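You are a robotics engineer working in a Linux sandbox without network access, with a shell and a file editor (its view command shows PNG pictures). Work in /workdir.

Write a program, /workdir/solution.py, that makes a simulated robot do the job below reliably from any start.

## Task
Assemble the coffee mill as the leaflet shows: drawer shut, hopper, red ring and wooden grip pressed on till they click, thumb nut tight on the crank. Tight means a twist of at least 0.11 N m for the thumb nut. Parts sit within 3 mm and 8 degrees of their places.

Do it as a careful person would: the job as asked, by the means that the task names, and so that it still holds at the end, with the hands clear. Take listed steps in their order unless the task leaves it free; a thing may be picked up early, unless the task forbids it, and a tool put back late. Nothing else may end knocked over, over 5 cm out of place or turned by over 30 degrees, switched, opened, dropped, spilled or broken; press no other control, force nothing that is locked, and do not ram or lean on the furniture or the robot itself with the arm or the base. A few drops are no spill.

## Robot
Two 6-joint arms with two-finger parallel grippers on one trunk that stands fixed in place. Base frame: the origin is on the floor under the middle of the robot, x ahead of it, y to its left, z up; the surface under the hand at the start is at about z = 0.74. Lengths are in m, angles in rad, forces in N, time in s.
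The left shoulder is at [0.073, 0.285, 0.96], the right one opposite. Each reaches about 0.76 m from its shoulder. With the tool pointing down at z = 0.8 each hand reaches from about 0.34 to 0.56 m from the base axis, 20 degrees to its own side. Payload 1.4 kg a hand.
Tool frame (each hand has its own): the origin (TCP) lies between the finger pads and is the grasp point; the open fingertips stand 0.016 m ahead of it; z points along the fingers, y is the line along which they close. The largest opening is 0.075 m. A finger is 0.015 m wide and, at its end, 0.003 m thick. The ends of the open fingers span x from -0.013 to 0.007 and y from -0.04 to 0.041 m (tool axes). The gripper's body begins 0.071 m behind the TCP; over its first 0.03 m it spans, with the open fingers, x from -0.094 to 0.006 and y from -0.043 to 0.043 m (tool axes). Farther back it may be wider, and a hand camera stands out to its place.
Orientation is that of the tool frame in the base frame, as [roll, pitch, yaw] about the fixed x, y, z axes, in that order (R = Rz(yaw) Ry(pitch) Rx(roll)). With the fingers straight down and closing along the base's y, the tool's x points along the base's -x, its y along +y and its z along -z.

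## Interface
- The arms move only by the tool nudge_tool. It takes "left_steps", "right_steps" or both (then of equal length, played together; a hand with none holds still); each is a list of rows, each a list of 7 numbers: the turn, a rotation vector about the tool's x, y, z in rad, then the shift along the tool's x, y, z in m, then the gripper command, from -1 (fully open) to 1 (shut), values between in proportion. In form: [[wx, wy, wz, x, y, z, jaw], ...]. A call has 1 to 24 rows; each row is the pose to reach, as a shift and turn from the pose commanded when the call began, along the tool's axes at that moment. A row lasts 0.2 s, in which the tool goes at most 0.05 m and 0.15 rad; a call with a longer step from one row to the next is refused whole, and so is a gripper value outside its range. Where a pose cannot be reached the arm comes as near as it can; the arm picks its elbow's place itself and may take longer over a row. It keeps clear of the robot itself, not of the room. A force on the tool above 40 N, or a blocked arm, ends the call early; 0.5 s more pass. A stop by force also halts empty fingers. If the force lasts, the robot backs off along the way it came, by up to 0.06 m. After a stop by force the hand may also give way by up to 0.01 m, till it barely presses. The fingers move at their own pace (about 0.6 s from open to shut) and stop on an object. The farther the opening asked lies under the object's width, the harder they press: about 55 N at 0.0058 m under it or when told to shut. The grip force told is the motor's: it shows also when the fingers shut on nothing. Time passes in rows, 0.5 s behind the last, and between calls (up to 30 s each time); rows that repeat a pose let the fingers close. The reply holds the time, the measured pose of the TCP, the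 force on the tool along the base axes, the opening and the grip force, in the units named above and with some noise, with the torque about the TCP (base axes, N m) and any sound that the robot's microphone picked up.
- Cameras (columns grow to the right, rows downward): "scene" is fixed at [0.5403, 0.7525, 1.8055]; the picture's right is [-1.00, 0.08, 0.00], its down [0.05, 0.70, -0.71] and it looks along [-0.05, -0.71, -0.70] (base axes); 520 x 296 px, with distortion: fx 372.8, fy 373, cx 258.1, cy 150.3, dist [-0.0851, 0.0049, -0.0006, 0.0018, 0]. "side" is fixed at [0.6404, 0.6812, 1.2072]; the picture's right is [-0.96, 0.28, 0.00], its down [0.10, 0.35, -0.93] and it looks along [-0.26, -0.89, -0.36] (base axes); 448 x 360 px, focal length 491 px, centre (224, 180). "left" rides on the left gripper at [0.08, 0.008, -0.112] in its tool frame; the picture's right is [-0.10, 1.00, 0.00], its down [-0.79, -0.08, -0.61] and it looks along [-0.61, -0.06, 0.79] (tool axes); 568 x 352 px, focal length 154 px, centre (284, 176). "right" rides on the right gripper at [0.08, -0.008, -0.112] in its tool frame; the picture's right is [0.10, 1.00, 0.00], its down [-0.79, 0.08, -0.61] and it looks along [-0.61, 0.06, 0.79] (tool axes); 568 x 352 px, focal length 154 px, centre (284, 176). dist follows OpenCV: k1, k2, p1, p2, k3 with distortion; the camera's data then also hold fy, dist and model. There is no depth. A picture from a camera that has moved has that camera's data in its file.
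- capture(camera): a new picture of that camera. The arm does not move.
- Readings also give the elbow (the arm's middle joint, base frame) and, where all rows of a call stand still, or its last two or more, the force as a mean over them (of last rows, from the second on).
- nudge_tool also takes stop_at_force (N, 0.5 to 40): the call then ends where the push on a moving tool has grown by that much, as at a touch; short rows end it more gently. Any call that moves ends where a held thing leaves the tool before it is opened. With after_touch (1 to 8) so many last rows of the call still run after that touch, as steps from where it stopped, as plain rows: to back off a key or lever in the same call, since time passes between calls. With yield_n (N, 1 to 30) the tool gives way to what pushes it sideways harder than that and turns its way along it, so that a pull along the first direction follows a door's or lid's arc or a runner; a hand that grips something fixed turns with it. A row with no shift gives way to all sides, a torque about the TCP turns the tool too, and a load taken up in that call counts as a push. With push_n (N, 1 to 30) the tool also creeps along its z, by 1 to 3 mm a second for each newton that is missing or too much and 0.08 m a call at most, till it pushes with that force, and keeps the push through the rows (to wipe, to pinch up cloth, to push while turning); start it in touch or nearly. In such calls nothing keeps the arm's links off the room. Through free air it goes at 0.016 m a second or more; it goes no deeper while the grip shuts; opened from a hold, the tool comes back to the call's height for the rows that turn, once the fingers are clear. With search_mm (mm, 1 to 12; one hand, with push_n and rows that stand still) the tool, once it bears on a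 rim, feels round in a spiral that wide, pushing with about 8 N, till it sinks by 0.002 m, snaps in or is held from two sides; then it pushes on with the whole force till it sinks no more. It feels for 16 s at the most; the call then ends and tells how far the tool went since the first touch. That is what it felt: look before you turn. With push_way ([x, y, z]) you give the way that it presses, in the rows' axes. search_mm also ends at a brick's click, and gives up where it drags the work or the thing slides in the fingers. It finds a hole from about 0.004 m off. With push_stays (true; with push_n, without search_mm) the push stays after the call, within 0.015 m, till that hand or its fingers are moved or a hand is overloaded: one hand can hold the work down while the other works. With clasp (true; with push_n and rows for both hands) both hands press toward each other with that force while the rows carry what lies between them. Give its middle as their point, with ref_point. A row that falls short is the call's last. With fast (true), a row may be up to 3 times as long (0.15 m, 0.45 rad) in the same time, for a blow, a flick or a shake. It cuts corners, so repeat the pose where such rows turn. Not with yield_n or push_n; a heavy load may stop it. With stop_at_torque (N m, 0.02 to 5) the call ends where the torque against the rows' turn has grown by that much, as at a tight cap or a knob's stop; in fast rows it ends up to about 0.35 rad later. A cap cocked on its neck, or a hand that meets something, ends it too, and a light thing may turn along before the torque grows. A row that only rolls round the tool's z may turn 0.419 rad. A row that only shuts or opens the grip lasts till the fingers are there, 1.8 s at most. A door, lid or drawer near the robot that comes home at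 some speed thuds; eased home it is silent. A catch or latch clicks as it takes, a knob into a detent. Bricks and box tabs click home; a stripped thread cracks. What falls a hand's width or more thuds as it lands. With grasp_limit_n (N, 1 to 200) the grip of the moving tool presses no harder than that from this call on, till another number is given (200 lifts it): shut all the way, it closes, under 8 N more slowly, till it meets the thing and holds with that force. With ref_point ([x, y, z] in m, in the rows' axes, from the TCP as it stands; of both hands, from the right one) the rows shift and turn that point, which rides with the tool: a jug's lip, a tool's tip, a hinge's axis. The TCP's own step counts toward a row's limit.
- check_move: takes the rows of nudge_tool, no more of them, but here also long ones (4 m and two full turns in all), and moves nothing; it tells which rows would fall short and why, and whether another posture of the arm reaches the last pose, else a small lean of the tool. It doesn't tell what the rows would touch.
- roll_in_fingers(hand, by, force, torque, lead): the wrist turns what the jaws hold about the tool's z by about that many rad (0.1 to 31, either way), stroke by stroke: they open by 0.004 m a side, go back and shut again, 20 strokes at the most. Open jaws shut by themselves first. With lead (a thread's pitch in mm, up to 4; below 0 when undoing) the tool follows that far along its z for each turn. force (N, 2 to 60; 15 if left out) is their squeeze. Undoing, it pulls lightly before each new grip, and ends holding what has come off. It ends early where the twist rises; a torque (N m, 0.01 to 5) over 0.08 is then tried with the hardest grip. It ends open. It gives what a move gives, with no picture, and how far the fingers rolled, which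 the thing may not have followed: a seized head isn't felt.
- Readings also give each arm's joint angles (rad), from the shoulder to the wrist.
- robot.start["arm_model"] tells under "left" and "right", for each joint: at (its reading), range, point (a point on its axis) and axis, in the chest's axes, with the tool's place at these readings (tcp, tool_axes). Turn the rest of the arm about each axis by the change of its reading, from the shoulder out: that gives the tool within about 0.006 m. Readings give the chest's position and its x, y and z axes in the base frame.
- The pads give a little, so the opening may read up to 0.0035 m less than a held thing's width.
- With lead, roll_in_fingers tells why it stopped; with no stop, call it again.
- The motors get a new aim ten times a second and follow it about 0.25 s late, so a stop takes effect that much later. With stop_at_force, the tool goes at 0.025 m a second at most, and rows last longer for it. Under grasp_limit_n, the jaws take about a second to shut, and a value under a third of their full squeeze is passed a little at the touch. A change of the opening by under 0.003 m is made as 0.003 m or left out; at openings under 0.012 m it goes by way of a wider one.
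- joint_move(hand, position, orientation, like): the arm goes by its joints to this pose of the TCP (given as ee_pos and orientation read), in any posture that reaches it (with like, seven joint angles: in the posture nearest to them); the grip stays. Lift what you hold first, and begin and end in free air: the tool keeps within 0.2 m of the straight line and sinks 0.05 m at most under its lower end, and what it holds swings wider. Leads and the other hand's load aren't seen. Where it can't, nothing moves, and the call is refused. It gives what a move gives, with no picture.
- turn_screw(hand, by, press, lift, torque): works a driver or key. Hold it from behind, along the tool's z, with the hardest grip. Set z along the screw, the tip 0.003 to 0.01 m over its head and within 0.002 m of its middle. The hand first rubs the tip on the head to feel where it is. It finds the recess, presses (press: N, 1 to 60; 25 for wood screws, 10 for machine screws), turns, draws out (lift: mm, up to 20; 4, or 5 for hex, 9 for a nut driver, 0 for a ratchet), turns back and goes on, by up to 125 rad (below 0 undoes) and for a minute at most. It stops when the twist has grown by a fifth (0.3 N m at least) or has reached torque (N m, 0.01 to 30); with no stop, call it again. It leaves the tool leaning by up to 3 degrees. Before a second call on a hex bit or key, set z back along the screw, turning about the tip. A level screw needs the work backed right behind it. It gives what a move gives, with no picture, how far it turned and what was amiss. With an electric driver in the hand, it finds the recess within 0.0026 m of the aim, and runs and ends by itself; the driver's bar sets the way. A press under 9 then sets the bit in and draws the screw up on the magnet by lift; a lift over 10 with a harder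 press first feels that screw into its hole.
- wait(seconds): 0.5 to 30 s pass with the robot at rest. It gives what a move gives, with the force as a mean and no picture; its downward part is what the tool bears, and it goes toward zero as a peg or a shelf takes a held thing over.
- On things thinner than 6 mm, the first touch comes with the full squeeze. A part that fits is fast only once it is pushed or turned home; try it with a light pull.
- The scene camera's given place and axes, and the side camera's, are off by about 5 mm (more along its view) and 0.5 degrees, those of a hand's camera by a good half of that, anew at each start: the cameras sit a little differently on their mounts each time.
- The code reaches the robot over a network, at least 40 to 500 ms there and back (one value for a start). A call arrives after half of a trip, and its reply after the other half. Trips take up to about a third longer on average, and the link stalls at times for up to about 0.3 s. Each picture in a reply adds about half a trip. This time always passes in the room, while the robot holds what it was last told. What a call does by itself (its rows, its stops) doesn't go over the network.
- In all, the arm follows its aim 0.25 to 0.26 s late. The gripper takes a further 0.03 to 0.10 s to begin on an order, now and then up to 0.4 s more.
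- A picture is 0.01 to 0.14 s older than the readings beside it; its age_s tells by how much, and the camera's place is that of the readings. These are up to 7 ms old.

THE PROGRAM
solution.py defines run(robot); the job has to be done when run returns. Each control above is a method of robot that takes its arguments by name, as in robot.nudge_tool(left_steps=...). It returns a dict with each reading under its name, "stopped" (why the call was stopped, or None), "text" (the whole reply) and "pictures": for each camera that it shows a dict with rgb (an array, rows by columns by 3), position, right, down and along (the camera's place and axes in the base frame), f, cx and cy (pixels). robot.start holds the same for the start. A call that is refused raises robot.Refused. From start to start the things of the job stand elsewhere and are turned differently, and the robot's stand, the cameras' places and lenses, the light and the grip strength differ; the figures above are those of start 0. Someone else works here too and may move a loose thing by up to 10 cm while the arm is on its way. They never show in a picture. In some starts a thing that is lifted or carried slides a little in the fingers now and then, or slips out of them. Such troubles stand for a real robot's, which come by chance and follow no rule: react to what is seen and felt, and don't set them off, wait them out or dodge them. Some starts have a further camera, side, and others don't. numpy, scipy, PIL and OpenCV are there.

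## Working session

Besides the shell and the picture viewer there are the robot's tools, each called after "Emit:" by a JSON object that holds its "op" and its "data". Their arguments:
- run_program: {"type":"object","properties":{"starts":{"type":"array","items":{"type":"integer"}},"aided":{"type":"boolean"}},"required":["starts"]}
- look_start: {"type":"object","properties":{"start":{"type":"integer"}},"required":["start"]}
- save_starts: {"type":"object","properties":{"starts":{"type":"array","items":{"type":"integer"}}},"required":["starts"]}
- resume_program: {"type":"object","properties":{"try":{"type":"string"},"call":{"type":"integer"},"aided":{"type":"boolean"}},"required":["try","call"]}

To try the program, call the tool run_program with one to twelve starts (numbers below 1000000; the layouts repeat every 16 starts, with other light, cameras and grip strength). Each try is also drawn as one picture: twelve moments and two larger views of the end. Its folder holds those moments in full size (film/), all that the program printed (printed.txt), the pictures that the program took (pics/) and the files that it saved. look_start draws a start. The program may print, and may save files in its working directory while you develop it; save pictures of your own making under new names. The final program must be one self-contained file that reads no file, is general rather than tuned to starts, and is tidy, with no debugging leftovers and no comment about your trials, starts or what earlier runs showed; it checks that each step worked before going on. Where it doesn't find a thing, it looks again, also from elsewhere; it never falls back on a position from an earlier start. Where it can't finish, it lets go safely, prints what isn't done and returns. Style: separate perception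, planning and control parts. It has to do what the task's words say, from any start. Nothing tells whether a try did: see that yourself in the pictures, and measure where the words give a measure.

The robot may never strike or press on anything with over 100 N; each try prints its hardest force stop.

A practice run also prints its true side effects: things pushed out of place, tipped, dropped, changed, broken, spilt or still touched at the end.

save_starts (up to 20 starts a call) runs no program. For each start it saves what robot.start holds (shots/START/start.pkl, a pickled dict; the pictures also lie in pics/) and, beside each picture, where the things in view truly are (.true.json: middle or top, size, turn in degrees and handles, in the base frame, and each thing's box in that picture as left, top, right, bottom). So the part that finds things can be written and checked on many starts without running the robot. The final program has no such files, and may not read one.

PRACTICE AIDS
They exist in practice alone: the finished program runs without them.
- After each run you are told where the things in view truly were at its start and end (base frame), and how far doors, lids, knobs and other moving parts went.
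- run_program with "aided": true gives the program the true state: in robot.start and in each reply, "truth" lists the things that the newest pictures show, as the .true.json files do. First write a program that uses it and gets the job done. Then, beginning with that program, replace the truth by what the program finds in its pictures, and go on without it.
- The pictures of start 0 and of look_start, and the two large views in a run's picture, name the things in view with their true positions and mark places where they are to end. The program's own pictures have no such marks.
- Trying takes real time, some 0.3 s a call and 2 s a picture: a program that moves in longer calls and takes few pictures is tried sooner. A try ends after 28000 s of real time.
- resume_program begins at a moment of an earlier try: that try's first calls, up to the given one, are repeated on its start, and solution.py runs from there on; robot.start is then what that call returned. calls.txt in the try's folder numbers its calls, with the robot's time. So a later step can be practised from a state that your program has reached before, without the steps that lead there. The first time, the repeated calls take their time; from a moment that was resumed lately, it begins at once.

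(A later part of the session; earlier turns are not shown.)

```bash
cd /workdir && cat src/g_handling.py
```

```text
# ======================================================================================
# Control: handling things
# ======================================================================================

Hold = namedtuple("Hold", "name arm grasp")
SURVEY = np.array([(-0.35, 0.1, 1.5, 1.0, 1.8, -0.4), (0.2, 0.25, 1.35, 0.9, 1.2, 0.5),
                   (0.6, -0.1, 1.8, 0.85, 1.57, 0), (0.85, 0.15, 1.55, 1.3, 1.57, -0.3)])
WIGGLE_PERIODS, WIGGLE_PHASES = np.array([6, 6, 5, 9, 11, 12]), np.array([np.pi / 2, 0, 0, 0, 0, 0])


def is_displaced(name, T, before):
    step = difference(T, before)
    spun = 0 if name in ROUND else norm(step[3:])
    return norm(step[:3]) > 12 * MM or max(spun, norm(T[:3, 2] - before[:3, 2])) > 15 * DEG


class Handler:
    """Finds things, picks them up, brings them into line and lets them go."""

    def __init__(self, robot):
        self.world = World(robot.start)
        self.lookout, self.planner = Lookout(robot, self.world), Planner(self.world)
        self.arms = {}
        for hand in HANDS:
            self.arms[hand] = Arm(robot, self.world, hand, self.arms)
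        self.first_views = [View(name, picture, robot.start) for name, picture in robot.start["pictures"].items()]
        self.held = None

    def look(self, *cameras):
        """Follows the things. If one seems gone, looks with all cameras, and goes on only if it is still there."""
        world, lookout = self.world, self.lookout
        places = {name: world.pose(name) for name in world.loose() if name in world.known}
        views = lookout.look(*cameras)
        if doubted := [name for name in places if name not in world.known]:
            more = views + lookout.shoot(*(name for name in world.cameras if name not in cameras))
            lookout.review(more)
            lookout.locate(more, PLAIN)
            for name in doubted:
                if name not in world.known or is_displaced(name, world.pose(name), places[name]):
                    raise Setback("the %s isn't where it was" % name)
        return views

    def travel(self, arm, q, opening=None):
        if opening is not None and abs(arm.opening - opening) > 2 * MM:
            arm.open_to(opening)
        load = self.held.name if self.held and self.held.arm is arm else None
        arm.follow(self.planner.path(arm.hand, q, load), (22 if load else 36) * MM)

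    def park(self, arm):
        if np.abs(arm.q - REST).max() > 0.1:
            try:
                self.travel(arm, REST)
            except NoWay:
                self.travel(self.arms[OTHER[arm.hand]], REST)
                self.travel(arm, REST)

    def free_arms(self):
        return [arm for arm in self.arms.values() if not self.held or self.held.arm is not arm]

    def survey(self):
        """Pictures of the whole table from all sides."""
        lookout, views = self.lookout, []
        for arm in self.arms.values():
            self.park(arm)
        for arm in self.free_arms():
            arm.set_jaw(FULL_OPENING)
            for k in np.flatnonzero(self.planner.clearance(arm.hand, SURVEY, FULL_OPENING) >= TRAVEL_GAP):
                self.travel(arm, SURVEY[k])
                views += lookout.shoot(arm.hand, *([] if k % 3 else ["scene"]))
            self.park(arm)
        return sorted(self.glance() + views, key=lambda view: view.camera != "scene")

    def take_stock(self):
        self.lookout.take_stock(self.survey() + self.first_views)

    def find_missing(self):
        """Looks from where the hands are, then from near where the thing last was, then all over the table."""
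        world, lookout, views = self.world, self.lookout, []
        for source, least in ((self.glance, PLAIN), (self.peer, LIKELY), (self.survey, LIKELY),
                              *[(list, POSSIBLE)] * 3):
            if lost := world.missing():
                views += source()
                lookout.review(views)
                lookout.locate(views, least)
                for name in lost:
                    if name in TOPPLED and name in world.known:
                        views += self.inspect(name)

    def glance(self):
        return self.lookout.shoot(*self.lookout.fixed_cameras, *HANDS)

    def inspect(self, name):
        """A close look from two sides, to tell whether a part is there and how it lies."""
        middle, views = apply(self.world.pose(name), SHAPES[name].middle), []
        arm = min(self.free_arms(), key=lambda arm: norm(middle - ARM_BASE[arm.hand]))
        with contextlib.suppress(NoWay):
            self.park(self.arms[OTHER[arm.hand]])
            for across in bearing(arm.hand, middle) + np.array([-45, 45]) * DEG:
                self.travel(arm, self.planner.viewpoint(arm.hand, middle, [name], 0.6, across), FULL_OPENING)
                views += self.lookout.shoot(arm.hand)
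        if views:
            self.lookout.reconsider(name, views)
        return views

    def peer(self):
        name, views = self.world.missing()[0], []
        spot = np.r_[self.world.pose(name)[:2, 3], TABLE_Z + 20 * MM]
        anywhere_near = [(Shape(drum(170, (0, 130), TABLE)), shift(spot))]
        for arm in self.free_arms():
            with contextlib.suppress(NoWay):
                self.travel(arm, self.planner.viewpoint(arm.hand, spot, [], 0.9, keep_clear=anywhere_near))
                views += self.lookout.shoot(arm.hand)
                self.park(arm)
        return views + self.lookout.shoot(*self.lookout.fixed_cameras)

    def find_opening(self):
        """Looks at the box's sides in turn, till one is seen to have the opening."""
        views = []
        for side in self.world.pose("box") @ QUARTER_TURNS:
            point = apply(side, np.array([0, -72, 36]) * MM)
            arm = min(self.arms.values(), key=lambda arm: (ARM_BASE[arm.hand] - point) @ side[:3, 1])
            with contextlib.suppress(NoWay):
                self.park(self.arms[OTHER[arm.hand]])
                self.travel(arm, self.planner.viewpoint(arm.hand, point, [], 0.5, yaw_of(side)), FULL_OPENING)
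                views += self.look(arm.hand)
                if self.lookout.face_box(views):
                    return

    def write_off(self, name):
        """The thing is loose from now on, and has to be found anew."""
        self.world.put(name, self.world.pose(name), np.ones(6))
        self.world.forget(name)

    def recover(self):
        """After a setback: a dropped part written off, the hands up and out of touch."""
        if self.held and self.has_dropped():
            name, arm, _ = self.held
            self.write_off(name)
            self.held, arm.load = None, 0.0
        for arm in sorted(self.arms.values(), key=lambda arm: -arm.tool[2, 3]):
            if np.abs(arm.q - REST).max() > 0.1:
                if arm in self.free_arms() and arm.jaw > 0.99:
                    arm.open_to(arm.opening + 20 * MM)
                with contextlib.suppress(NoWay):
                    self.rise(arm)
        for arm in self.free_arms():
            if arm.jaw > -1:
                arm.open_to(FULL_OPENING)

    def rise(self, arm):
        if abs(arm.tool[2, 1]) > 0.85 and arm in self.free_arms():
            arm.slide(arm.tool @ BACK_OFF)
        tools = raised(arm.tool, np.arange(0, 0.111, 0.01))
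        q = arm.joints_for(tools)
        gap = gaps(self.world.arm_shapes(arm.hand, q, arm.opening), self.world.arm_bodies(OTHER[arm.hand]), TRAVEL_GAP)
        usable = (joint_room(q) > LEAST_ROOM) & (tools[:, 2, 3] < TABLE_Z + 0.28) & (gap > min(gap[0] - MM, ARM_GAP))
        arm.slide(tools[np.cumprod(usable[1:]).sum()])

    def tool_for(self, T):
        """The tool pose that brings the held thing to T."""
        return T @ inv(self.world.pose(self.held.name)) @ self.held.arm.tool

    def reach_for(self, name, arm, grasp):
        """Brings the open fingers round the part, looking on the way."""
        world, place, way = self.world, self.world.pose(name), self.planner.way_in(name, grasp)

        def before(distance):
            return shift(distance * way) @ world.pose(name) @ grasp.approach

        self.travel(arm, arm.joints_for(before(LIFT)), grasp.opening)
        for distance, tolerance, tries in ((LIFT, 2 * MM, 1), (0, MM, 4)):
            world.loosen(name, spread(1, 0, 0, 0.5))
            views = self.look(arm.hand)
            self.lookout.mend_spin(name, views if distance else [], 3.5)
            if self.lookout.matches.get(name, 1) < HARDLY_SEEN:
                self.write_off(name)
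            if name not in world.known or is_displaced(name, world.pose(name), place):
                raise Setback("the %s isn't as it was" % name)
            arm.settle(before(distance), tolerance, tries)
            if distance:
                arm.slide(before(3 * MM))

    def take(self, name, arm, grasp):
        """Grips a loose part where it is."""
        world = self.world
        try:
            self.reach_for(name, arm, grasp)
        except NoWay:
            self.planner.ways_barred[name, arm.hand] += 1 + self.planner.ways_barred[name, arm.hand]
            self.planner.discourage(name, grasp)
            raise
        arm.open_to(0, GENTLE_SQUEEZE if name in ROUND + TWO_ENDED and grasp.width > 15 * MM else FULL_SQUEEZE)
        if not max(grasp.width - 4.5 * MM, 0.8 * MM) < arm.opening < grasp.width + 5 * MM:
            world.loosen(name, spread(4, 0, 0, 8))
            self.planner.discourage(name, grasp)
            if name in TOPPLED and name in world.loose():
                self.write_off(name)
            raise Setback("the fingers didn't get the %s" % name)
        world.put(name, world.pose(name) @ grasp.approach @ inv(grasp.tool), spread(1.3, 1, 1, 3),
                  world.tools[arm.hand])
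        self.held = Hold(name, arm, grasp)

    def pick(self, name, plan):
        arm = self.arms[plan.hand]
        self.park(self.arms[OTHER[arm.hand]])
        if not self.held:
            self.take(name, arm, plan.grasp)
            self.lift()

    def lift(self):
        name, arm, _ = self.held
        top = raised(arm.tool, LIFT)
        arm.bear(sum(WEIGHT[part] for part in self.world.group(name)))
        arm.slide(top)
        arm.settle(top, 3 * MM, 2)
        self.check_hold()

    def has_dropped(self):
        """Gives the fingers time to close, and tells whether they have lost what they held."""
        _, arm, grasp = self.held
        arm.bear(arm.load)
        return arm.opening < max(grasp.width / 4, 1.2 * MM)

    def check_hold(self, *more_cameras):
        name, arm, grasp = self.held
        if arm.opening < max(grasp.width / 4, 0.8 * MM):
            raise Setback("the %s has slipped out" % name)
        self.world.loosen(name, spread(0.3, 0.3, 0.3, 0.3))
        return self.look(arm.hand, *more_cameras)

    def let_sink(self):
        """Lets the held part sink into its seat where the fingers can't follow, and takes it again."""
        name, arm, grasp = self.held
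        arm.bear(0)
        arm.open_to(grasp.opening)
        arm.open_to(0)
        arm.bear(WEIGHT[name])
        self.world.loosen(name, spread(1, 4, 1, 2))
        self.check_hold(OTHER[arm.hand])

    def carry(self, T):
        self.travel(self.held.arm, self.held.arm.joints_for(self.tool_for(T)))

    def set_down(self, goal):
        name, arm, _ = self.held
        self.carry(raised(goal, LIFT))
        self.check_hold()
        arm.settle(self.tool_for(raised(goal, LIFT)), 3 * MM, 2)
        arm.slide(self.tool_for(raised(goal, 6 * MM)))
        arm.slide(self.tool_for(raised(goal, -2 * MM)), 2 * MM)
        arm.bear(0)
        self.release(settled(name, self.world.pose(name)), spread(2 + 3 * (lean_of(goal) > 0), 0.1, 0.02, 2))
        if abs(nearest_rest(name, lean_of(goal)).lean - lean_of(goal)) > DEG:
            self.write_off(name)
        self.look(arm.hand)

    def release(self, place, sigma, on=None, rise=LIFT):
        name, arm, grasp = self.held
        self.world.put(name, place, sigma, self.world.things.get(on))
        self.held = None
        arm.open_to(grasp.opening)
        arm.slide(raised(arm.tool, rise))

    def rake(self, name):
        hand, start, end = self.planner.rake(name)
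        arm, place = self.arms[hand], self.world.pose(name)
        self.park(self.arms[OTHER[hand]])
        self.travel(arm, arm.joints_for(raised(start, LIFT)), 0)
        self.look(hand)
        mended = shift((self.world.pose(name) - place)[:3, 3])
        arm.slide(mended @ start, 4 * MM)
        arm.settle(mended @ start, 2 * MM, 2)
        self.write_off(name)
        arm.slide(mended @ end, 4 * MM, -UP)
        arm.slide(raised(end, LIFT))

    def move(self, name, plan):
        if not np.isfinite(plan.cost):
            if name in self.world.loose() and not self.held:
                self.rake(name)
            raise NoWay("no grasp for the %s where it was" % name)
        self.pick(name, plan)
        self.set_down(plan.goal)
        self.find_missing()
        if name not in self.world.known:
            raise Setback("the %s is lost" % name)

    def put_away(self):
        """Frees the hand that holds something. An upright shaft goes back into its stand."""
        name, arm, _ = self.held
        plan = self.planner.stopover(name)
        if name != "shaft" or np.isfinite(plan.cost):
            return self.move(name, plan)

        def place(height):
            return raised(self.world.pose("stand") @ SHAFT_IN_STAND, height) @ pose(rot_z(turn))

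        turn = (bearing(arm.hand, self.world.pose("stand")[:3, 3]) - bearing(arm.hand, arm.tool[:3, 3])
                + yaw_of(self.world.pose(name)) - yaw_of(self.world.pose("stand")))
        self.carry(place(LIFT))
        self.align(functools.partial(place, 25 * MM), MM)
        self.insert(place, MM, -UP, np.array([2 * MM, 2 * MM, 0, 0, 0, 0]))
        arm.bear(0)
        self.release(place(0), spread(0.5, 0.3, 0.7, 3), "stand")

    def fetch(self, name, goals, rise, touching=(), hands=HANDS):
        """Takes the part so that it can be fitted at one of the goals, by way of the table if need be; tells which."""
        world, planner = self.world, self.planner
        for _ in range(6):
            costs = planner.fitting_costs(name, goals, rise, touching, hands)
            plan = planner.transfer(name, goals, costs)
            if plan.cost > (20 if name == "shaft" else 1.5):
                detour = planner.stopover(name, costs, [(BOX_ROOM, world.pose("box"))])
                if not detour.cost + 0.5 >= plan.cost or np.isinf(plan.cost):
                    self.move(name, detour)
                    continue
            self.pick(name, plan)
            return np.abs(goals - plan.goal).sum((1, 2)).argmin()
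        raise NoWay("no grasp by which the %s can be fitted" % name)

    def watch(self, point, names, places):
        """Brings the free hand's camera to see `point` from the side, clear of the held part's coming places."""
        world, arm = self.world, self.held.arm
        other, sight = self.arms[OTHER[arm.hand]], point - world.cameras[arm.hand].pose[:3, 3]
        taken = [piece for T in places for piece in world.arm_shapes(arm.hand, arm.joints_for(self.tool_for(T)), 0.05)]
        other.set_jaw(FULL_OPENING)
        with contextlib.suppress(NoWay):
            self.travel(other, self.planner.viewpoint(other.hand, point, names, 0.3, np.arctan2(*sight[1::-1]), taken))

    def align(self, target, tolerance, *more_cameras):
        """Looks and corrects till the held part is at target()."""
        arm = self.held.arm
        if arm.squeeze < FULL_SQUEEZE:
            arm.open_to(0)
        for _ in range(4):
            views = self.check_hold(*more_cameras)
            if arm.miss(self.tool_for(target())) < 1.3 * tolerance:
                break
            arm.settle(self.tool_for(target()), tolerance, 5)
        return views

    def insert(self, place, end, force, swing, pivot=(0, 0, 0)):
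        """Moves the held part along place(distance to go) as far as `end`; tells what is left to go.

        Where it sticks, it is pushed with `force` and wiggled about the pivot by growing multiples of `swing`.
        """
        name, arm, _ = self.held
        way, pivot = unit(place(0)[:3, 3] - place(10 * MM)[:3, 3]), shift(pivot)
        rows, effort = np.arange(1, ROWS_PER_CALL + 1)[:, None], 0
        wiggle = (np.sin(2 * np.pi * rows / WIGGLE_PERIODS + WIGGLE_PHASES)
                  * np.abs(np.sin(np.pi * rows / len(rows))) ** 0.5)

        def to_go():
            return (place(0)[:3, 3] - self.world.pose(name)[:3, 3]) @ way

        for _ in range(30):
            left = to_go()
            if left < end + (2 * MM if effort > 1 else 0) or effort > 4:
                break
            if effort:
                poses = [place(left) @ twisted(pivot, step) @ inv(pivot) for step in effort * wiggle * swing]
                q = arm.joints_for(self.tool_for(np.array(poses)))
                arm.play(arm.aims_for(q) + arm.strain(q, force))
            else:
                distances = np.linspace(left, max(left - 12 * MM, end - 3 * MM), 9)[1:]
                arm.play(arm.leading_aims([self.tool_for(place(distance)) for distance in distances]))
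            effort = effort + 1 if left - to_go() < (2 if effort else 6) * MM else 0
        return to_go()
```

```bash
cd /workdir; cat t53.py; cat dryall.sh; cat build.sh
```

```text
from lg2 import *
import json
np.set_printoptions(precision=1,suppress=True)
d=load('056_start100'); i=max(k for k in caps(d) if k<d['marks']['fit the ring']['call']); w=full_world(d,i)
L=Lookout(None,w)
def pic(n):
    j=json.load(open(f'runs/055_start100/pics/{n:03d}_right.json')); j={k:np.array(v) if isinstance(v,list) else v for k,v in j.items()}
    j['rgb']=cv2.imread(f'runs/055_start100/pics/{n:03d}_right.png')[...,::-1].copy(); return j
ims=[]
for n in (304,307,319,323,335,338,350,353,365,368):
    p=pic(n); T=stated_pose(p)@inv(w.mounts['right']); r=dict(w.readings)
    r['right_ee_pos']=T[:3,3]; r['right_orientation']=Rotation.from_matrix(T[:3,:3]).as_euler('xyz'); r['right_grip_width']=.05
    v=View('right',p,r); w.take_readings(r); m=w.follow([v])
    tool=w.tool('right'); sh=w.arm_shapes('right',w.links['right'].q[None],.05)
    out=[]
    for nm,(s,P) in zip(('fL','fR','palm','cam','wrist'),sh):
        for th in ('box','hopper','shaft'):
            g=gaps([(s,P)],[(SHAPES[th],w.pose(th))],.03)[0]
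            if g<.012: out.append('%s-%s %.1f'%(nm,th,g*1e3))
    rim=apply(w.pose('hopper'),np.array([[.0458*np.cos(a),.0458*np.sin(a),.052] for a in np.arange(0,6.28,.05)])); rl=apply(inv(tool),rim)*1e3
    print(n,'tcp-ring',(tool[:3,3]-w.pose('ring')[:3,3])*1e3,'tilt %.0f'%np.degrees(np.arctan2(-tool[2,0],-tool[2,2])),'q',w.links['right'].q*57.3,out,'rim in tool',rl[rl[:,0].argmax()],'hopper %.2f'%m.get('hopper',-1))
#!/bin/bash
export OMP_NUM_THREADS=1
L=${@:-$(seq 0 15)}
echo $L | tr ' ' '\n' | xargs -P2 -I{} timeout 250 python3 dry.py {}
for n in $L; do echo "$n: $(grep 'PICK' v/dry$n.txt | awk '{printf "%s-%s%s ", substr($3,1,2), substr($4,1,1), $6}') $(grep 'PICK box' v/dry$n.txt | sed 's/.*goal//') $(tail -1 v/dry$n.txt | cut -c1-12)"; grep "Setback\|Error\|Not done" v/dry$n.txt | cut -c5-120 | uniq -c; done
#!/bin/bash
# usage: build.sh [extra files...]  -> solution.py (and lib.py without the extras)
cat src/[a-z]_*.py > lib.py
cat lib.py "$@" > solution.py
```

```bash
cd /workdir && cat src/h_assembly.py
```

```text
# ======================================================================================
# Assembly
# ======================================================================================

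# Where a part ends on its base (mm), the turns (degrees) in which it fits, the heights above
# its seat (mm) at which it is brought into line, and whether it is pressed on till it clicks.
Seat = namedtuple("Seat", "base point turns stops clicks")
SEATS = {
    "burr": Seat("box", (0, 0, 84.4), ALONG_X, (17,), False),
    "shaft": Seat("box", (0, 0, 58), ALL_ROUND[::2], (54, 32), False),
    "hopper": Seat("box", (0, 0, 84.4), ALONG_X, (108, 60), True),
    "ring": Seat("shaft", (0, 0, 88), ALL_ROUND, (42,), True),
    "crank": Seat("shaft", (0, 0, 101.5), ALONG_X + ALONG_Y, (27,), False),
    "nut": Seat("shaft", (0, 0, 111.5), ALL_ROUND, (16.5,), False),
    "grip": Seat("crank", (CRANK_LENGTH, 0, 10.1), ALL_ROUND, (19,), True),
}
PRESSED_FROM_ABOVE = ("hopper", "ring")
DRAWER_HOME, DRAWER_KNOB = np.array([0, -20.5, 9.8]) * MM, np.array([0, -65, 30]) * MM
THREAD_START, THREAD_PITCH, STROKE = 5.5 * MM, 0.8 * MM, 210 * DEG
TIGHT, RUNNING_TWIST, RUBBING_TWIST = 0.11, 0.13, 0.22
CRANK_AND_PIN, CRANK_AND_GRIP = 23.5 * MM, 46.5 * MM
DROOPS = np.array([0, 5, 10]) * DEG


def carrier_of(name):
    """The thing that a fitted part moves with."""
    return "crank" if name == "grip" else "box"


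def is_tight(twists):
    """Whether the wrist's readings have leapt by well over the twist asked, or lie that far over mere rubbing."""
    leap = np.mean(twists[-2:]) - np.mean(twists[-5:-3])
    excess = np.array(twists[-10:]) - RUBBING_TWIST
    return leap > 1.5 * TIGHT or excess[-3:].mean() > 1.2 * TIGHT or excess.mean() > 0.45 * TIGHT


class Wrench:
    """Work on the shaft: one hand turns it by the nut from above, the other lies flat and holds the crank."""

    def __init__(self, handler, crank_disturbed):
        self.handler, self.world, self.planner = handler, handler.world, handler.planner
        if crank_disturbed:
            self.look_for_crank()
        hub = self.hub()
        pin_height = np.clip((self.crank_end(18 * MM) - hub)[2], 6 * MM, 12 * MM)
        for hand in HANDS[::-1]:
            self.backstop = self.planner.backstop(OTHER[hand], hub + pin_height * UP)
            if self.backstop is not None and self.planner.reaches_over(hand, hub + 55 * MM * UP):
                break
        else:
            raise NoWay("the nut's place is out of reach")
        self.arm, self.other = handler.arms[hand], handler.arms[OTHER[hand]]
        self.first = bearing(hand, hub) + STROKE / 2
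        self.heading, self.height, self.has_crank = self.first, 0.0, False

    def hub(self):
        return apply(self.world.pose("shaft"), np.array(SEATS["crank"].point) * MM)

    def axis(self, height):
        """The point of the shaft's axis that far above the nut's seat."""
        return apply(self.world.pose("shaft"), np.array(SEATS["nut"].point) * MM) + height * UP

    def crank_end(self, height):
        return apply(self.world.pose("crank"), [CRANK_LENGTH * MM, 0, height])

    def crank_is_at_hand(self):
        return norm((self.crank_end(0) - self.backstop[:3, 3])[:2]) < 45 * MM

    def tools(self, headings):
        return pose(tool_axes(headings, 0.0), self.axis(self.height + 19 * MM))

    def come_to(self, arm, opening, target, before, name="box"):
        """Brings a hand to a pose at a part of the mill, with a look from the pose before it."""
        self.handler.travel(arm, arm.joints_for(before), opening)
        arm.settle(before, 2 * MM, 1)
        on_part = inv(self.world.pose(name)) @ target
        self.handler.look(*HANDS)
        if self.handler.lookout.match("crank") < HARDLY_SEEN:
            raise Setback("the crank has turned away")
        target = self.world.pose(name) @ on_part
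        arm.slide(target, 5 * MM)
        if arm.settle(target, MM, 1) > 6 * MM:
            raise Setback("something is in the %s hand's way" % arm.hand)
        arm.settle(target, MM, 3)

    def block(self):
        """Lays the flat hand across the crank's way, or takes hold of the crank if it is there already."""
        if self.crank_is_at_hand():
            return self.take_crank()
        self.come_to(self.other, NEARLY_SHUT, self.backstop, raised(self.backstop, LIFT))

    def come_to_nut(self):
        self.heading = self.first
        self.come_to(self.arm, 44 * MM, self.tools(self.first), raised(self.tools(self.first), LIFT))

    def twist(self):
        """The clockwise twist (N m) that the turning wrist reads, with its own friction."""
        return self.world.readings[self.arm.hand + "_wrist_torque"][2]

    def turn_to(self, heading, force=0 * UP):
        arm, fast = self.arm, abs(heading - self.heading) > 3
        headings = np.linspace(self.heading, heading, int(abs(heading - self.heading) / (0.31 if fast else 0.1)) + 3)
        self.heading = heading
        arm.play([arm.aim, *arm.leading_aims(self.tools(headings[1:]), force)], fast)

    def regrip(self, tolerance=1.2 * MM):
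        self.arm.set_jaw(36 * MM)
        self.turn_to(self.first)
        self.arm.settle(self.tools(self.first), tolerance, 2)

    def stroke(self, squeeze, force=0 * UP):
        """A long turn with fingers that slip if the nut sticks; tells the twist at its end."""
        self.arm.set_jaw(0, squeeze)
        self.turn_to(self.first - STROKE, force)
        twist = self.twist()
        self.height = max(self.height - THREAD_PITCH * STROKE / (2 * np.pi), 0)
        self.regrip(2.5 * MM)
        return twist

    def pinch(self, thickness, squeeze, keep_clear=()):
        """Takes the crank's end between the flat fingers."""
        opening = min(thickness + 28 * MM, FULL_OPENING)
        target = self.planner.pinch(self.other.hand, self.crank_end(thickness / 2), opening, keep_clear)
        self.world.loosen("crank", spread(0, 0, 0, 2))
        self.come_to(self.other, opening, target, target @ BACK_OFF, "crank")
        self.other.set_jaw(0, squeeze)
        self.other.play([self.other.aim] * 8)
        if abs(self.other.opening - thickness) > 6 * MM:
            raise Setback("the fingers didn't get the crank's end")

    def take_crank(self):
        turning = raised(self.tools(self.first - np.linspace(0, STROKE, 10)), (self.crank_end(0) - self.hub())[2])
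        sweep = [piece for q in self.arm.joints_for(turning)
                 for piece in self.world.arm_shapes(self.arm.hand, q, 36 * MM)]
        self.pinch(CRANK_AND_PIN, 20, sweep)
        self.has_crank = True

    def catch_crank(self):
        """The turning nut drags the crank round to the flat hand, which then takes hold of it."""
        for _ in range(7):
            self.find_crank(DROOPS)
            if self.crank_is_at_hand():
                self.other.slide(self.other.tool @ BACK_OFF)
                return self.take_crank()
            self.stroke(8)
        raise Setback("the crank doesn't come round to the hand")

    def run_down(self):
        """Screws the nut down till it has lifted the drooping crank nearly level."""
        self.other.push(self.other.q, -UP)
        for _ in range(12):
            nearly_level = self.other.tool[2, 3] > self.hub()[2] + CRANK_AND_PIN / 2 - 6.3 * MM
            if nearly_level or self.stroke(20) > RUBBING_TWIST:
                return

    def lean(self, force):
        """Bears down on the crank's end, toward the shaft's foot, so that the shaft doesn't prise the hopper off."""
        way = self.world.pose("shaft")[:3, 3] - self.other.tool[:3, 3]
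        self.other.push(self.other.q, force * way / -way[2])

    def tighten(self):
        """Short turns with the full grip. The square has play in the crank; leaning binds it and keeps it straight."""
        out = unit((self.other.tool[:3, 3] - self.hub()) * [1, 1, 0])
        counterforce, twists = 3 * np.cross(out, UP) - 4 * UP, [RUNNING_TWIST] * 5
        for _ in range(6):
            self.arm.open_to(0)
            self.lean(9.5)
            while not is_tight(twists):
                step, needed = (2, 2) if max(twists[-2:]) > RUNNING_TWIST + 0.05 else (4, 15)
                if self.heading < self.first - STROKE + needed * DEG:
                    break
                self.turn_to(self.heading - step * DEG, counterforce)
                twists.append(self.twist())
                if self.other.opening < CRANK_AND_PIN / 3:
                    raise Setback("the crank has left the hand")
            self.arm.bear(0)
            self.lean(4)
            self.arm.open_to(44 * MM)
            if is_tight(twists):
                return
            self.regrip()
        raise Setback("the nut doesn't get tight")

    def let_go_of_crank(self):
        self.other.bear(0)
        self.other.open_to(self.other.opening + 26 * MM)
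        self.other.slide(self.other.tool @ BACK_OFF)

    def find_crank(self, droops=(0,)):
        """The crank's direction, wherever it has been turned to."""
        world, lookout, finder = self.world, self.handler.lookout, self.handler.lookout.finder
        world.forget("crank")
        world.loosen("box", spread(3, 0, 0, 2))
        try:
            views = self.handler.look(*HANDS)
        finally:
            world.put("crank", shift(self.hub()), np.ones(6), world.things["box"])
        places = [finder.best_turn("crank", views, np.arange(0, 360, 5) * DEG, droop=droop) for droop in droops]
        place = places[finder.outline_scores("crank", views, places).argmax()]
        world.put("crank", place, spread(0.5, 0.5, len(droops), 4), world.things["box"])
        lookout.matches = {"crank": 0, **world.follow(views)}
        if lookout.match("crank") < WELL_SEEN:
            raise Setback("the crank can't be made out")

    def look_for_crank(self):
        """Finds the crank from a fresh viewpoint."""
        handler = self.handler
        arm = self.planner.random.choice(handler.free_arms())
        handler.park(handler.arms[OTHER[arm.hand]])
        handler.travel(arm, self.planner.viewpoint(arm.hand, self.hub(), self.world.group("box"), 0.7), FULL_OPENING)
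        self.find_crank(DROOPS)

    def turn_crank(self, direction):
        """Turns shaft and crank clockwise by the nut, till the crank points that way."""
        def still_to_turn():
            turn = (yaw_of(self.world.pose("crank")) - direction() + 2.5 * DEG) % (2 * np.pi) - 2.5 * DEG
            return turn if turn > 2.5 * DEG else 0

        if not still_to_turn():
            return
        self.handler.park(self.other)
        self.come_to_nut()
        for _ in range(7):
            self.find_crank()
            if not (turn := still_to_turn()):
                return self.arm.slide(raised(self.arm.tool, LIFT))
            self.regrip()
            self.arm.set_jaw(0, 16)
            self.turn_to(self.first - min(turn if turn < 20 * DEG else turn - 6 * DEG, 170 * DEG))
            self.arm.open_to(44 * MM)
        raise Setback("the crank doesn't point the right way")


class Assembly:
    """The steps of the leaflet. Each checks its result, and can be begun again after a setback."""

    def __init__(self, handler):
        self.handler, self.world, self.planner = handler, handler.world, handler.planner
        self.site = self.wrench = None
        self.grip_clicked = False

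    def steps(self):
        """What is to be done, the part that it needs, and how."""
        fits = [("fit the " + name, name, functools.partial(self.fit, name))
                for name in ("burr", "shaft", "hopper", "ring", "crank")]
        return [("look over the table", None, self.handler.take_stock), ("stand the box ready", "box", self.stand_box),
                ("find the box's opening", "box", self.handler.find_opening),
                ("shut the drawer", "drawer", self.fit_drawer), *fits, ("tighten the nut", "nut", self.fit_nut),
                ("put the grip on", "grip", self.fit_grip), ("press the grip home", "box", self.press_grip),
                ("point the crank", "box", self.point_crank)]

    def stand_box(self):
        """Stands the box where both hands reach over it."""
        for _ in range(8):
            if (self.site is not None
                    and norm(difference(self.world.pose("box"), self.site) * [1, 1, 1, 0, 0, 0.1]) < 0.025):
                return
            plan, in_way = self.planner.site()
            if in_way and not self.world.holder("box"):
                name = self.handler.held.name if self.handler.held else in_way[0]
                self.handler.move(name, self.planner.stopover(name, None,
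                                                              [(room, plan.goal) for room in rooms_against(name)]))
            else:
                if self.handler.held and not self.world.holder("box"):
                    self.handler.put_away()
                self.handler.move("box", plan)
                self.site = plan.goal
        raise Setback("no room for the box")

    def offset(self, name, base, point):
        """Where a part is from a point of its base, along the base's axes."""
        return (inv(self.world.pose(base)) @ self.world.pose(name))[:3, 3] - point

    def fit_drawer(self):
        if "drawer" not in self.world.group("box"):
            self.stand_box()
            self.start_drawer()
        self.shut_drawer()

    def start_drawer(self):
        handler, world = self.handler, self.world

        def place(out, above=0.0):
            nose_down = rot_x(-0.015 if out > 85 * MM else 0)
            return world.pose("box") @ pose(nose_down, DRAWER_HOME + [0, -out, above])

        handler.fetch("drawer", (world.pose("box") @ DRAWER_MOUTH)[None], LIFT)
        arm = handler.held.arm
        handler.carry(place(114 * MM, 15 * MM))
        handler.align(lambda: place(109 * MM, 6 * MM), 3 * MM)
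        handler.align(lambda: place(98.5 * MM, 5 * MM), MM)
        arm.slide(handler.tool_for(place(95.5 * MM, -MM)), 2 * MM)
        force, swing = world.pose("box")[:3, 1] - UP, np.array([2 * MM, 0, 0, 0, 0.03, 0.01])
        for squeeze in (FULL_SQUEEZE, GENTLE_SQUEEZE):
            arm.set_jaw(0, squeeze)
            if handler.insert(place, 46 * MM, force, swing, (0, 59 * MM, 0)) < 55 * MM:
                break
        else:
            arm.open_to(0)
            arm.slide(handler.tool_for(place(112 * MM, 2 * MM)), 3 * MM)
            raise Setback("the drawer sticks")
        arm.bear(0)
        handler.release(world.pose("drawer"), spread(1.5, 3, 3, 2), "box")

    def shut_drawer(self):
        handler, world = self.handler, self.world
        hand, R = self.planner.poke(world.pose("box"), apply(world.pose("box"), DRAWER_HOME + DRAWER_KNOB))
        arm = handler.arms[hand]

        def at_knob(out, above=0.0):
            return pose(R, apply(world.pose("box"), DRAWER_HOME + DRAWER_KNOB + [0, -out, above]))

        handler.park(handler.arms[OTHER[hand]])
        arm.open_to(0)
        for force in (4, 7, 10):
            before = 14 * MM - self.offset("drawer", "box", DRAWER_HOME)[1]
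            handler.travel(arm, arm.joints_for(at_knob(before, 45 * MM)))
            arm.slide(at_knob(before))
            arm.settle(at_knob(before), 1.5 * MM)
            arm.slide(at_knob(8 * MM), 4 * MM)
            arm.slide(at_knob(0), MM)
            arm.push(arm.joints_for(at_knob(0)), force * world.pose("box")[:3, 1])
            pushed = world.pose("box") @ shift((inv(world.pose("box")) @ arm.tool)[1, 3] * np.eye(3)[1])
            arm.slide(at_knob(25 * MM, 5 * MM))
            arm.slide(at_knob(25 * MM, 50 * MM))
            world.loosen("box", spread(1.5, 0, 0, 1))
            world.put("drawer", pushed @ shift([0, -DRAWER_KNOB[1], DRAWER_HOME[2]]), spread(1.5, 0.5, 0.5, 0.5),
                      world.things["box"])
            handler.look(*HANDS)
            if self.offset("drawer", "box", DRAWER_HOME)[1] > -1.5 * MM:
                return
        raise Setback("the drawer isn't shut")

    def seat_poses(self, name):
        seat = SEATS[name]
        return pose(rot_z(np.array(seat.turns) * DEG), np.array(seat.point) * MM)

    def fit(self, name):
        if name not in self.world.group("box"):
            self.put_on(name)
        self.check_seated(name)

    def put_on(self, name):
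        handler, world, seat = self.handler, self.world, SEATS[name]
        mill, stops = world.group("box"), np.array(seat.stops) * MM
        if name == "burr":
            self.stand_box()
        choices = self.seat_poses(name)
        home = choices[handler.fetch(name, world.pose(seat.base) @ choices, stops[0] + 14 * MM, mill)]
        arm = handler.held.arm

        def place(height):
            T = world.pose(seat.base) @ raised(home, height)
            if name == "hopper" and height > 20 * MM:
                T[:2, 3] = apply(world.pose("shaft"), [0, 0, 0.12])[:2]
            return T

        handler.carry(place(stops[0] + 14 * MM))
        meeting = apply(place(stops[-1]), [0, 0, 30 * MM if name in ("hopper", "shaft") else 0])
        handler.watch(meeting, [name, *mill], [place(height) for height in (0, 0.05, 0.1)])
        with self.over_seat(name, place(0)):
            self.lower(name, place)
        arm.bear(0)
        self.grip_clicked = name == "grip" and "snap" in arm.heard
        turned = difference(world.pose(name), place(0)) * [0, 0, 0, 0, 0, 1]
        sigma = spread(0.5, 0.7, 5 if name == "crank" else 0.7, 2)
        handler.release(twisted(place(0), turned), sigma, carrier_of(name), 50 * MM)

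    def lower(self, name, place):
        """Brings the held part down along place(height) till it is home."""
        handler, seat = self.handler, SEATS[name]
        arm, stops = handler.held.arm, np.array(seat.stops) * MM
        if name not in ROUND and handler.lookout.mend_spin(name, handler.check_hold(OTHER[arm.hand]), 2):
            raise Setback("the %s is turned in the fingers" % name)
        for height in stops[:-1]:
            handler.align(functools.partial(place, height), 2 * MM, OTHER[arm.hand])
            arm.slide(handler.tool_for(place(stops[-1] + 2 * MM)), 5 * MM)
        handler.align(functools.partial(place, stops[-1]), 0.6 * MM, OTHER[arm.hand])
        if name == "grip" and handler.lookout.match("crank", 0) < WELL_SEEN:
            raise Setback("the crank has turned away")
        arm.heard = ""
        swing = np.array([2.5 * MM, 2.5 * MM, 0, 0, 0, 0.18 if name == "crank" else 0.025])
        left = handler.insert(place, (1.5 if seat.clicks else 0.5) * MM, -1.5 * UP, swing)
        if name == "burr" and 2.5 * MM < left < 8 * MM:
            handler.let_sink()
            left = handler.insert(place, 0.5 * MM, -1.5 * UP, swing)
        if (left > (5 if seat.clicks else 2.5) * MM or self.is_beside_seat(name)
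                or name in PRESSED_FROM_ABOVE and not arm.press_home()):
            arm.slide(handler.tool_for(place(stops[0])), 4 * MM)
            raise Setback("the %s doesn't go home" % name)

    @contextlib.contextmanager
    def over_seat(self, name, seated):
        """A part that leaves the fingers over its seat may fall onto it. If it isn't home there, it is taken again."""
        handler, world = self.handler, self.world
        try:
            yield
        except Setback:
            if handler.has_dropped():
                _, arm, grasp = handler.held
                arm.bear(0)
                handler.release(seated, spread(1, 4, 3, 6), carrier_of(name), 50 * MM)
                handler.look(*HANDS)
                height = (world.pose(name) - seated)[2, 3]
                if handler.lookout.matches.get(name, 0) < SURELY_SEEN or height < -3 * MM:
                    handler.write_off(name)
                elif name in PRESSED_FROM_ABOVE or height > (6 if SEATS[name].clicks else 2.5) * MM:
                    world.put(name, world.pose(name), spread(1, 1, 1, 2))
                    handler.take(name, arm, grasp)
                    handler.lift()
            raise

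    def is_beside_seat(self, name):
        """Whether the held part has gone down beside its seat. The crank turns freely, and may have given way."""
        handler, seat = self.handler, SEATS[name]
        if "snap" in handler.held.arm.heard:
            return False
        if seat.base == "crank":
            self.world.loosen("crank", spread(0, 0, 0, 4))
            handler.check_hold(OTHER[handler.held.arm.hand])
            if handler.lookout.match("crank", 0) < WELL_SEEN:
                return True
        return norm(self.offset(name, seat.base, np.array(seat.point) * MM)[:2]) > 7 * MM

    def check_seated(self, name):
        self.world.loosen("box", spread(0.5, 0, 0, 0.3))
        self.handler.look(*HANDS)
        if self.handler.lookout.matches.get(name, 1) < 0.3:
            self.handler.write_off(name)
            raise Setback("the %s isn't on its seat" % name)

    def fit_nut(self):
        handler, world = self.handler, self.world
        self.wrench = wrench = Wrench(handler, self.wrench is not None)
        if "nut" in world.group("box"):
            handler.park(wrench.arm)
            wrench.height = np.clip((world.pose("nut")[:3, 3] - wrench.axis(0))[2], 0, THREAD_START)
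            wrench.block()
            wrench.come_to_nut()
        else:
            self.start_nut()
        if not wrench.has_crank:
            wrench.catch_crank()
        wrench.run_down()
        wrench.tighten()
        wrench.let_go_of_crank()
        world.put("nut", shift(wrench.axis(0)), spread(0.4, 1.5, 0.5, 1), world.things["box"])
        wrench.find_crank()
        if self.offset("nut", "shaft", np.array(SEATS["nut"].point) * MM)[2] > 2.5 * MM:
            raise Setback("the nut isn't down")
        for arm in (wrench.arm, wrench.other):
            arm.slide(raised(arm.tool, LIFT))

    def start_nut(self):
        handler, world, wrench = self.handler, self.world, self.wrench
        handler.fetch("nut", world.pose("shaft") @ self.seat_poses("nut"), 28 * MM, world.group("box"),
                      [wrench.arm.hand])

        def place(height):
            T = shift(wrench.axis(height))
            return T @ pose(rot_z(wrench.first + np.pi - yaw_of(handler.tool_for(T))))

        handler.park(wrench.arm)
        wrench.block()
        handler.carry(place(28 * MM))
        with self.over_seat("nut", place(THREAD_START)):
            handler.align(functools.partial(place, SEATS["nut"].stops[0] * MM), 0.6 * MM, wrench.other.hand)
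            swing = np.array([1.5 * MM, 1.5 * MM, 0, 0, 0, 0])
            if handler.insert(place, THREAD_START + 0.5 * MM, -UP, swing) > THREAD_START + 2.5 * MM:
                raise Setback("the nut doesn't go over the shaft's end")
        world.put("nut", world.pose("nut"), spread(0.3, 3, 0.3, 1), world.things["box"])
        handler.held, wrench.arm.load, wrench.height = None, 0.0, THREAD_START
        wrench.stroke(8, -1.5 * UP)
        wrench.stroke(8)

    def keep_track_of_crank(self):
        if self.handler.lookout.match("crank") < WELL_SEEN:
            self.wrench.look_for_crank()

    def fit_grip(self):
        self.keep_track_of_crank()
        if "grip" not in self.world.group("box"):
            self.world.loosen("crank", spread(0, 0, 0, 5))
            self.put_on("grip")
        self.world.loosen("crank", spread(0, 0, 0, 3))
        self.check_seated("grip")

    def press_grip(self):
        """Squeezes the wooden grip and the crank's end together, so that nothing levers on the shaft."""
        wrench = self.wrench
        self.keep_track_of_crank()
        if not wrench.crank_is_at_hand():
            wrench.turn_crank(lambda: np.arctan2(*(wrench.backstop[:3, 3] - wrench.hub())[1::-1]))
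        self.handler.park(wrench.arm)
        wrench.other.heard = ""
        try:
            wrench.pinch(CRANK_AND_GRIP, 40)
        finally:
            self.grip_clicked |= "snap" in wrench.other.heard
        if not self.grip_clicked:
            raise Setback("the grip hasn't clicked")
        wrench.let_go_of_crank()

    def point_crank(self):
        """The leaflet shows the crank along the box's x."""
        self.keep_track_of_crank()
        self.wrench.turn_crank(lambda: yaw_of(self.world.pose("box")))


ATTEMPTS = 12


def attempt(handler, task, part, step, troubles):
    """Tries one step till it has worked; tells whether it has."""
    for count in range(ATTEMPTS):
        try:
            if count:
                handler.recover()
            if part:
                handler.find_missing()
                if not handler.world.known >= {part, "box"}:
                    raise Setback("not found: " + ", ".join(handler.world.missing()))
            step()
            return True
        except troubles as trouble:
            print("Setback in trying to %s: %s" % (task, trouble))
    return False


def let_go(handler, troubles):
    """Sets down what is held and takes the hands away."""
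    for count in range(3):
        with contextlib.suppress(*troubles):
            if count or handler.held:
                handler.recover()
            if handler.held:
                handler.put_away()
            for arm in handler.arms.values():
                handler.park(arm)
            return


def run(robot):
    troubles = (Setback, robot.Refused)
    handler = Handler(robot)
    to_do = Assembly(handler).steps()
    while to_do and attempt(handler, *to_do[0], troubles):
        del to_do[0]
    let_go(handler, troubles)
    not_done = [task for task, _, _ in to_do]
    if any(arm.heard_a_pop for arm in handler.arms.values()):
        not_done.append("press home the part that was heard to pop off")
    print("Not done: " + ", ".join(not_done) if not_done else "The mill is assembled.")
```

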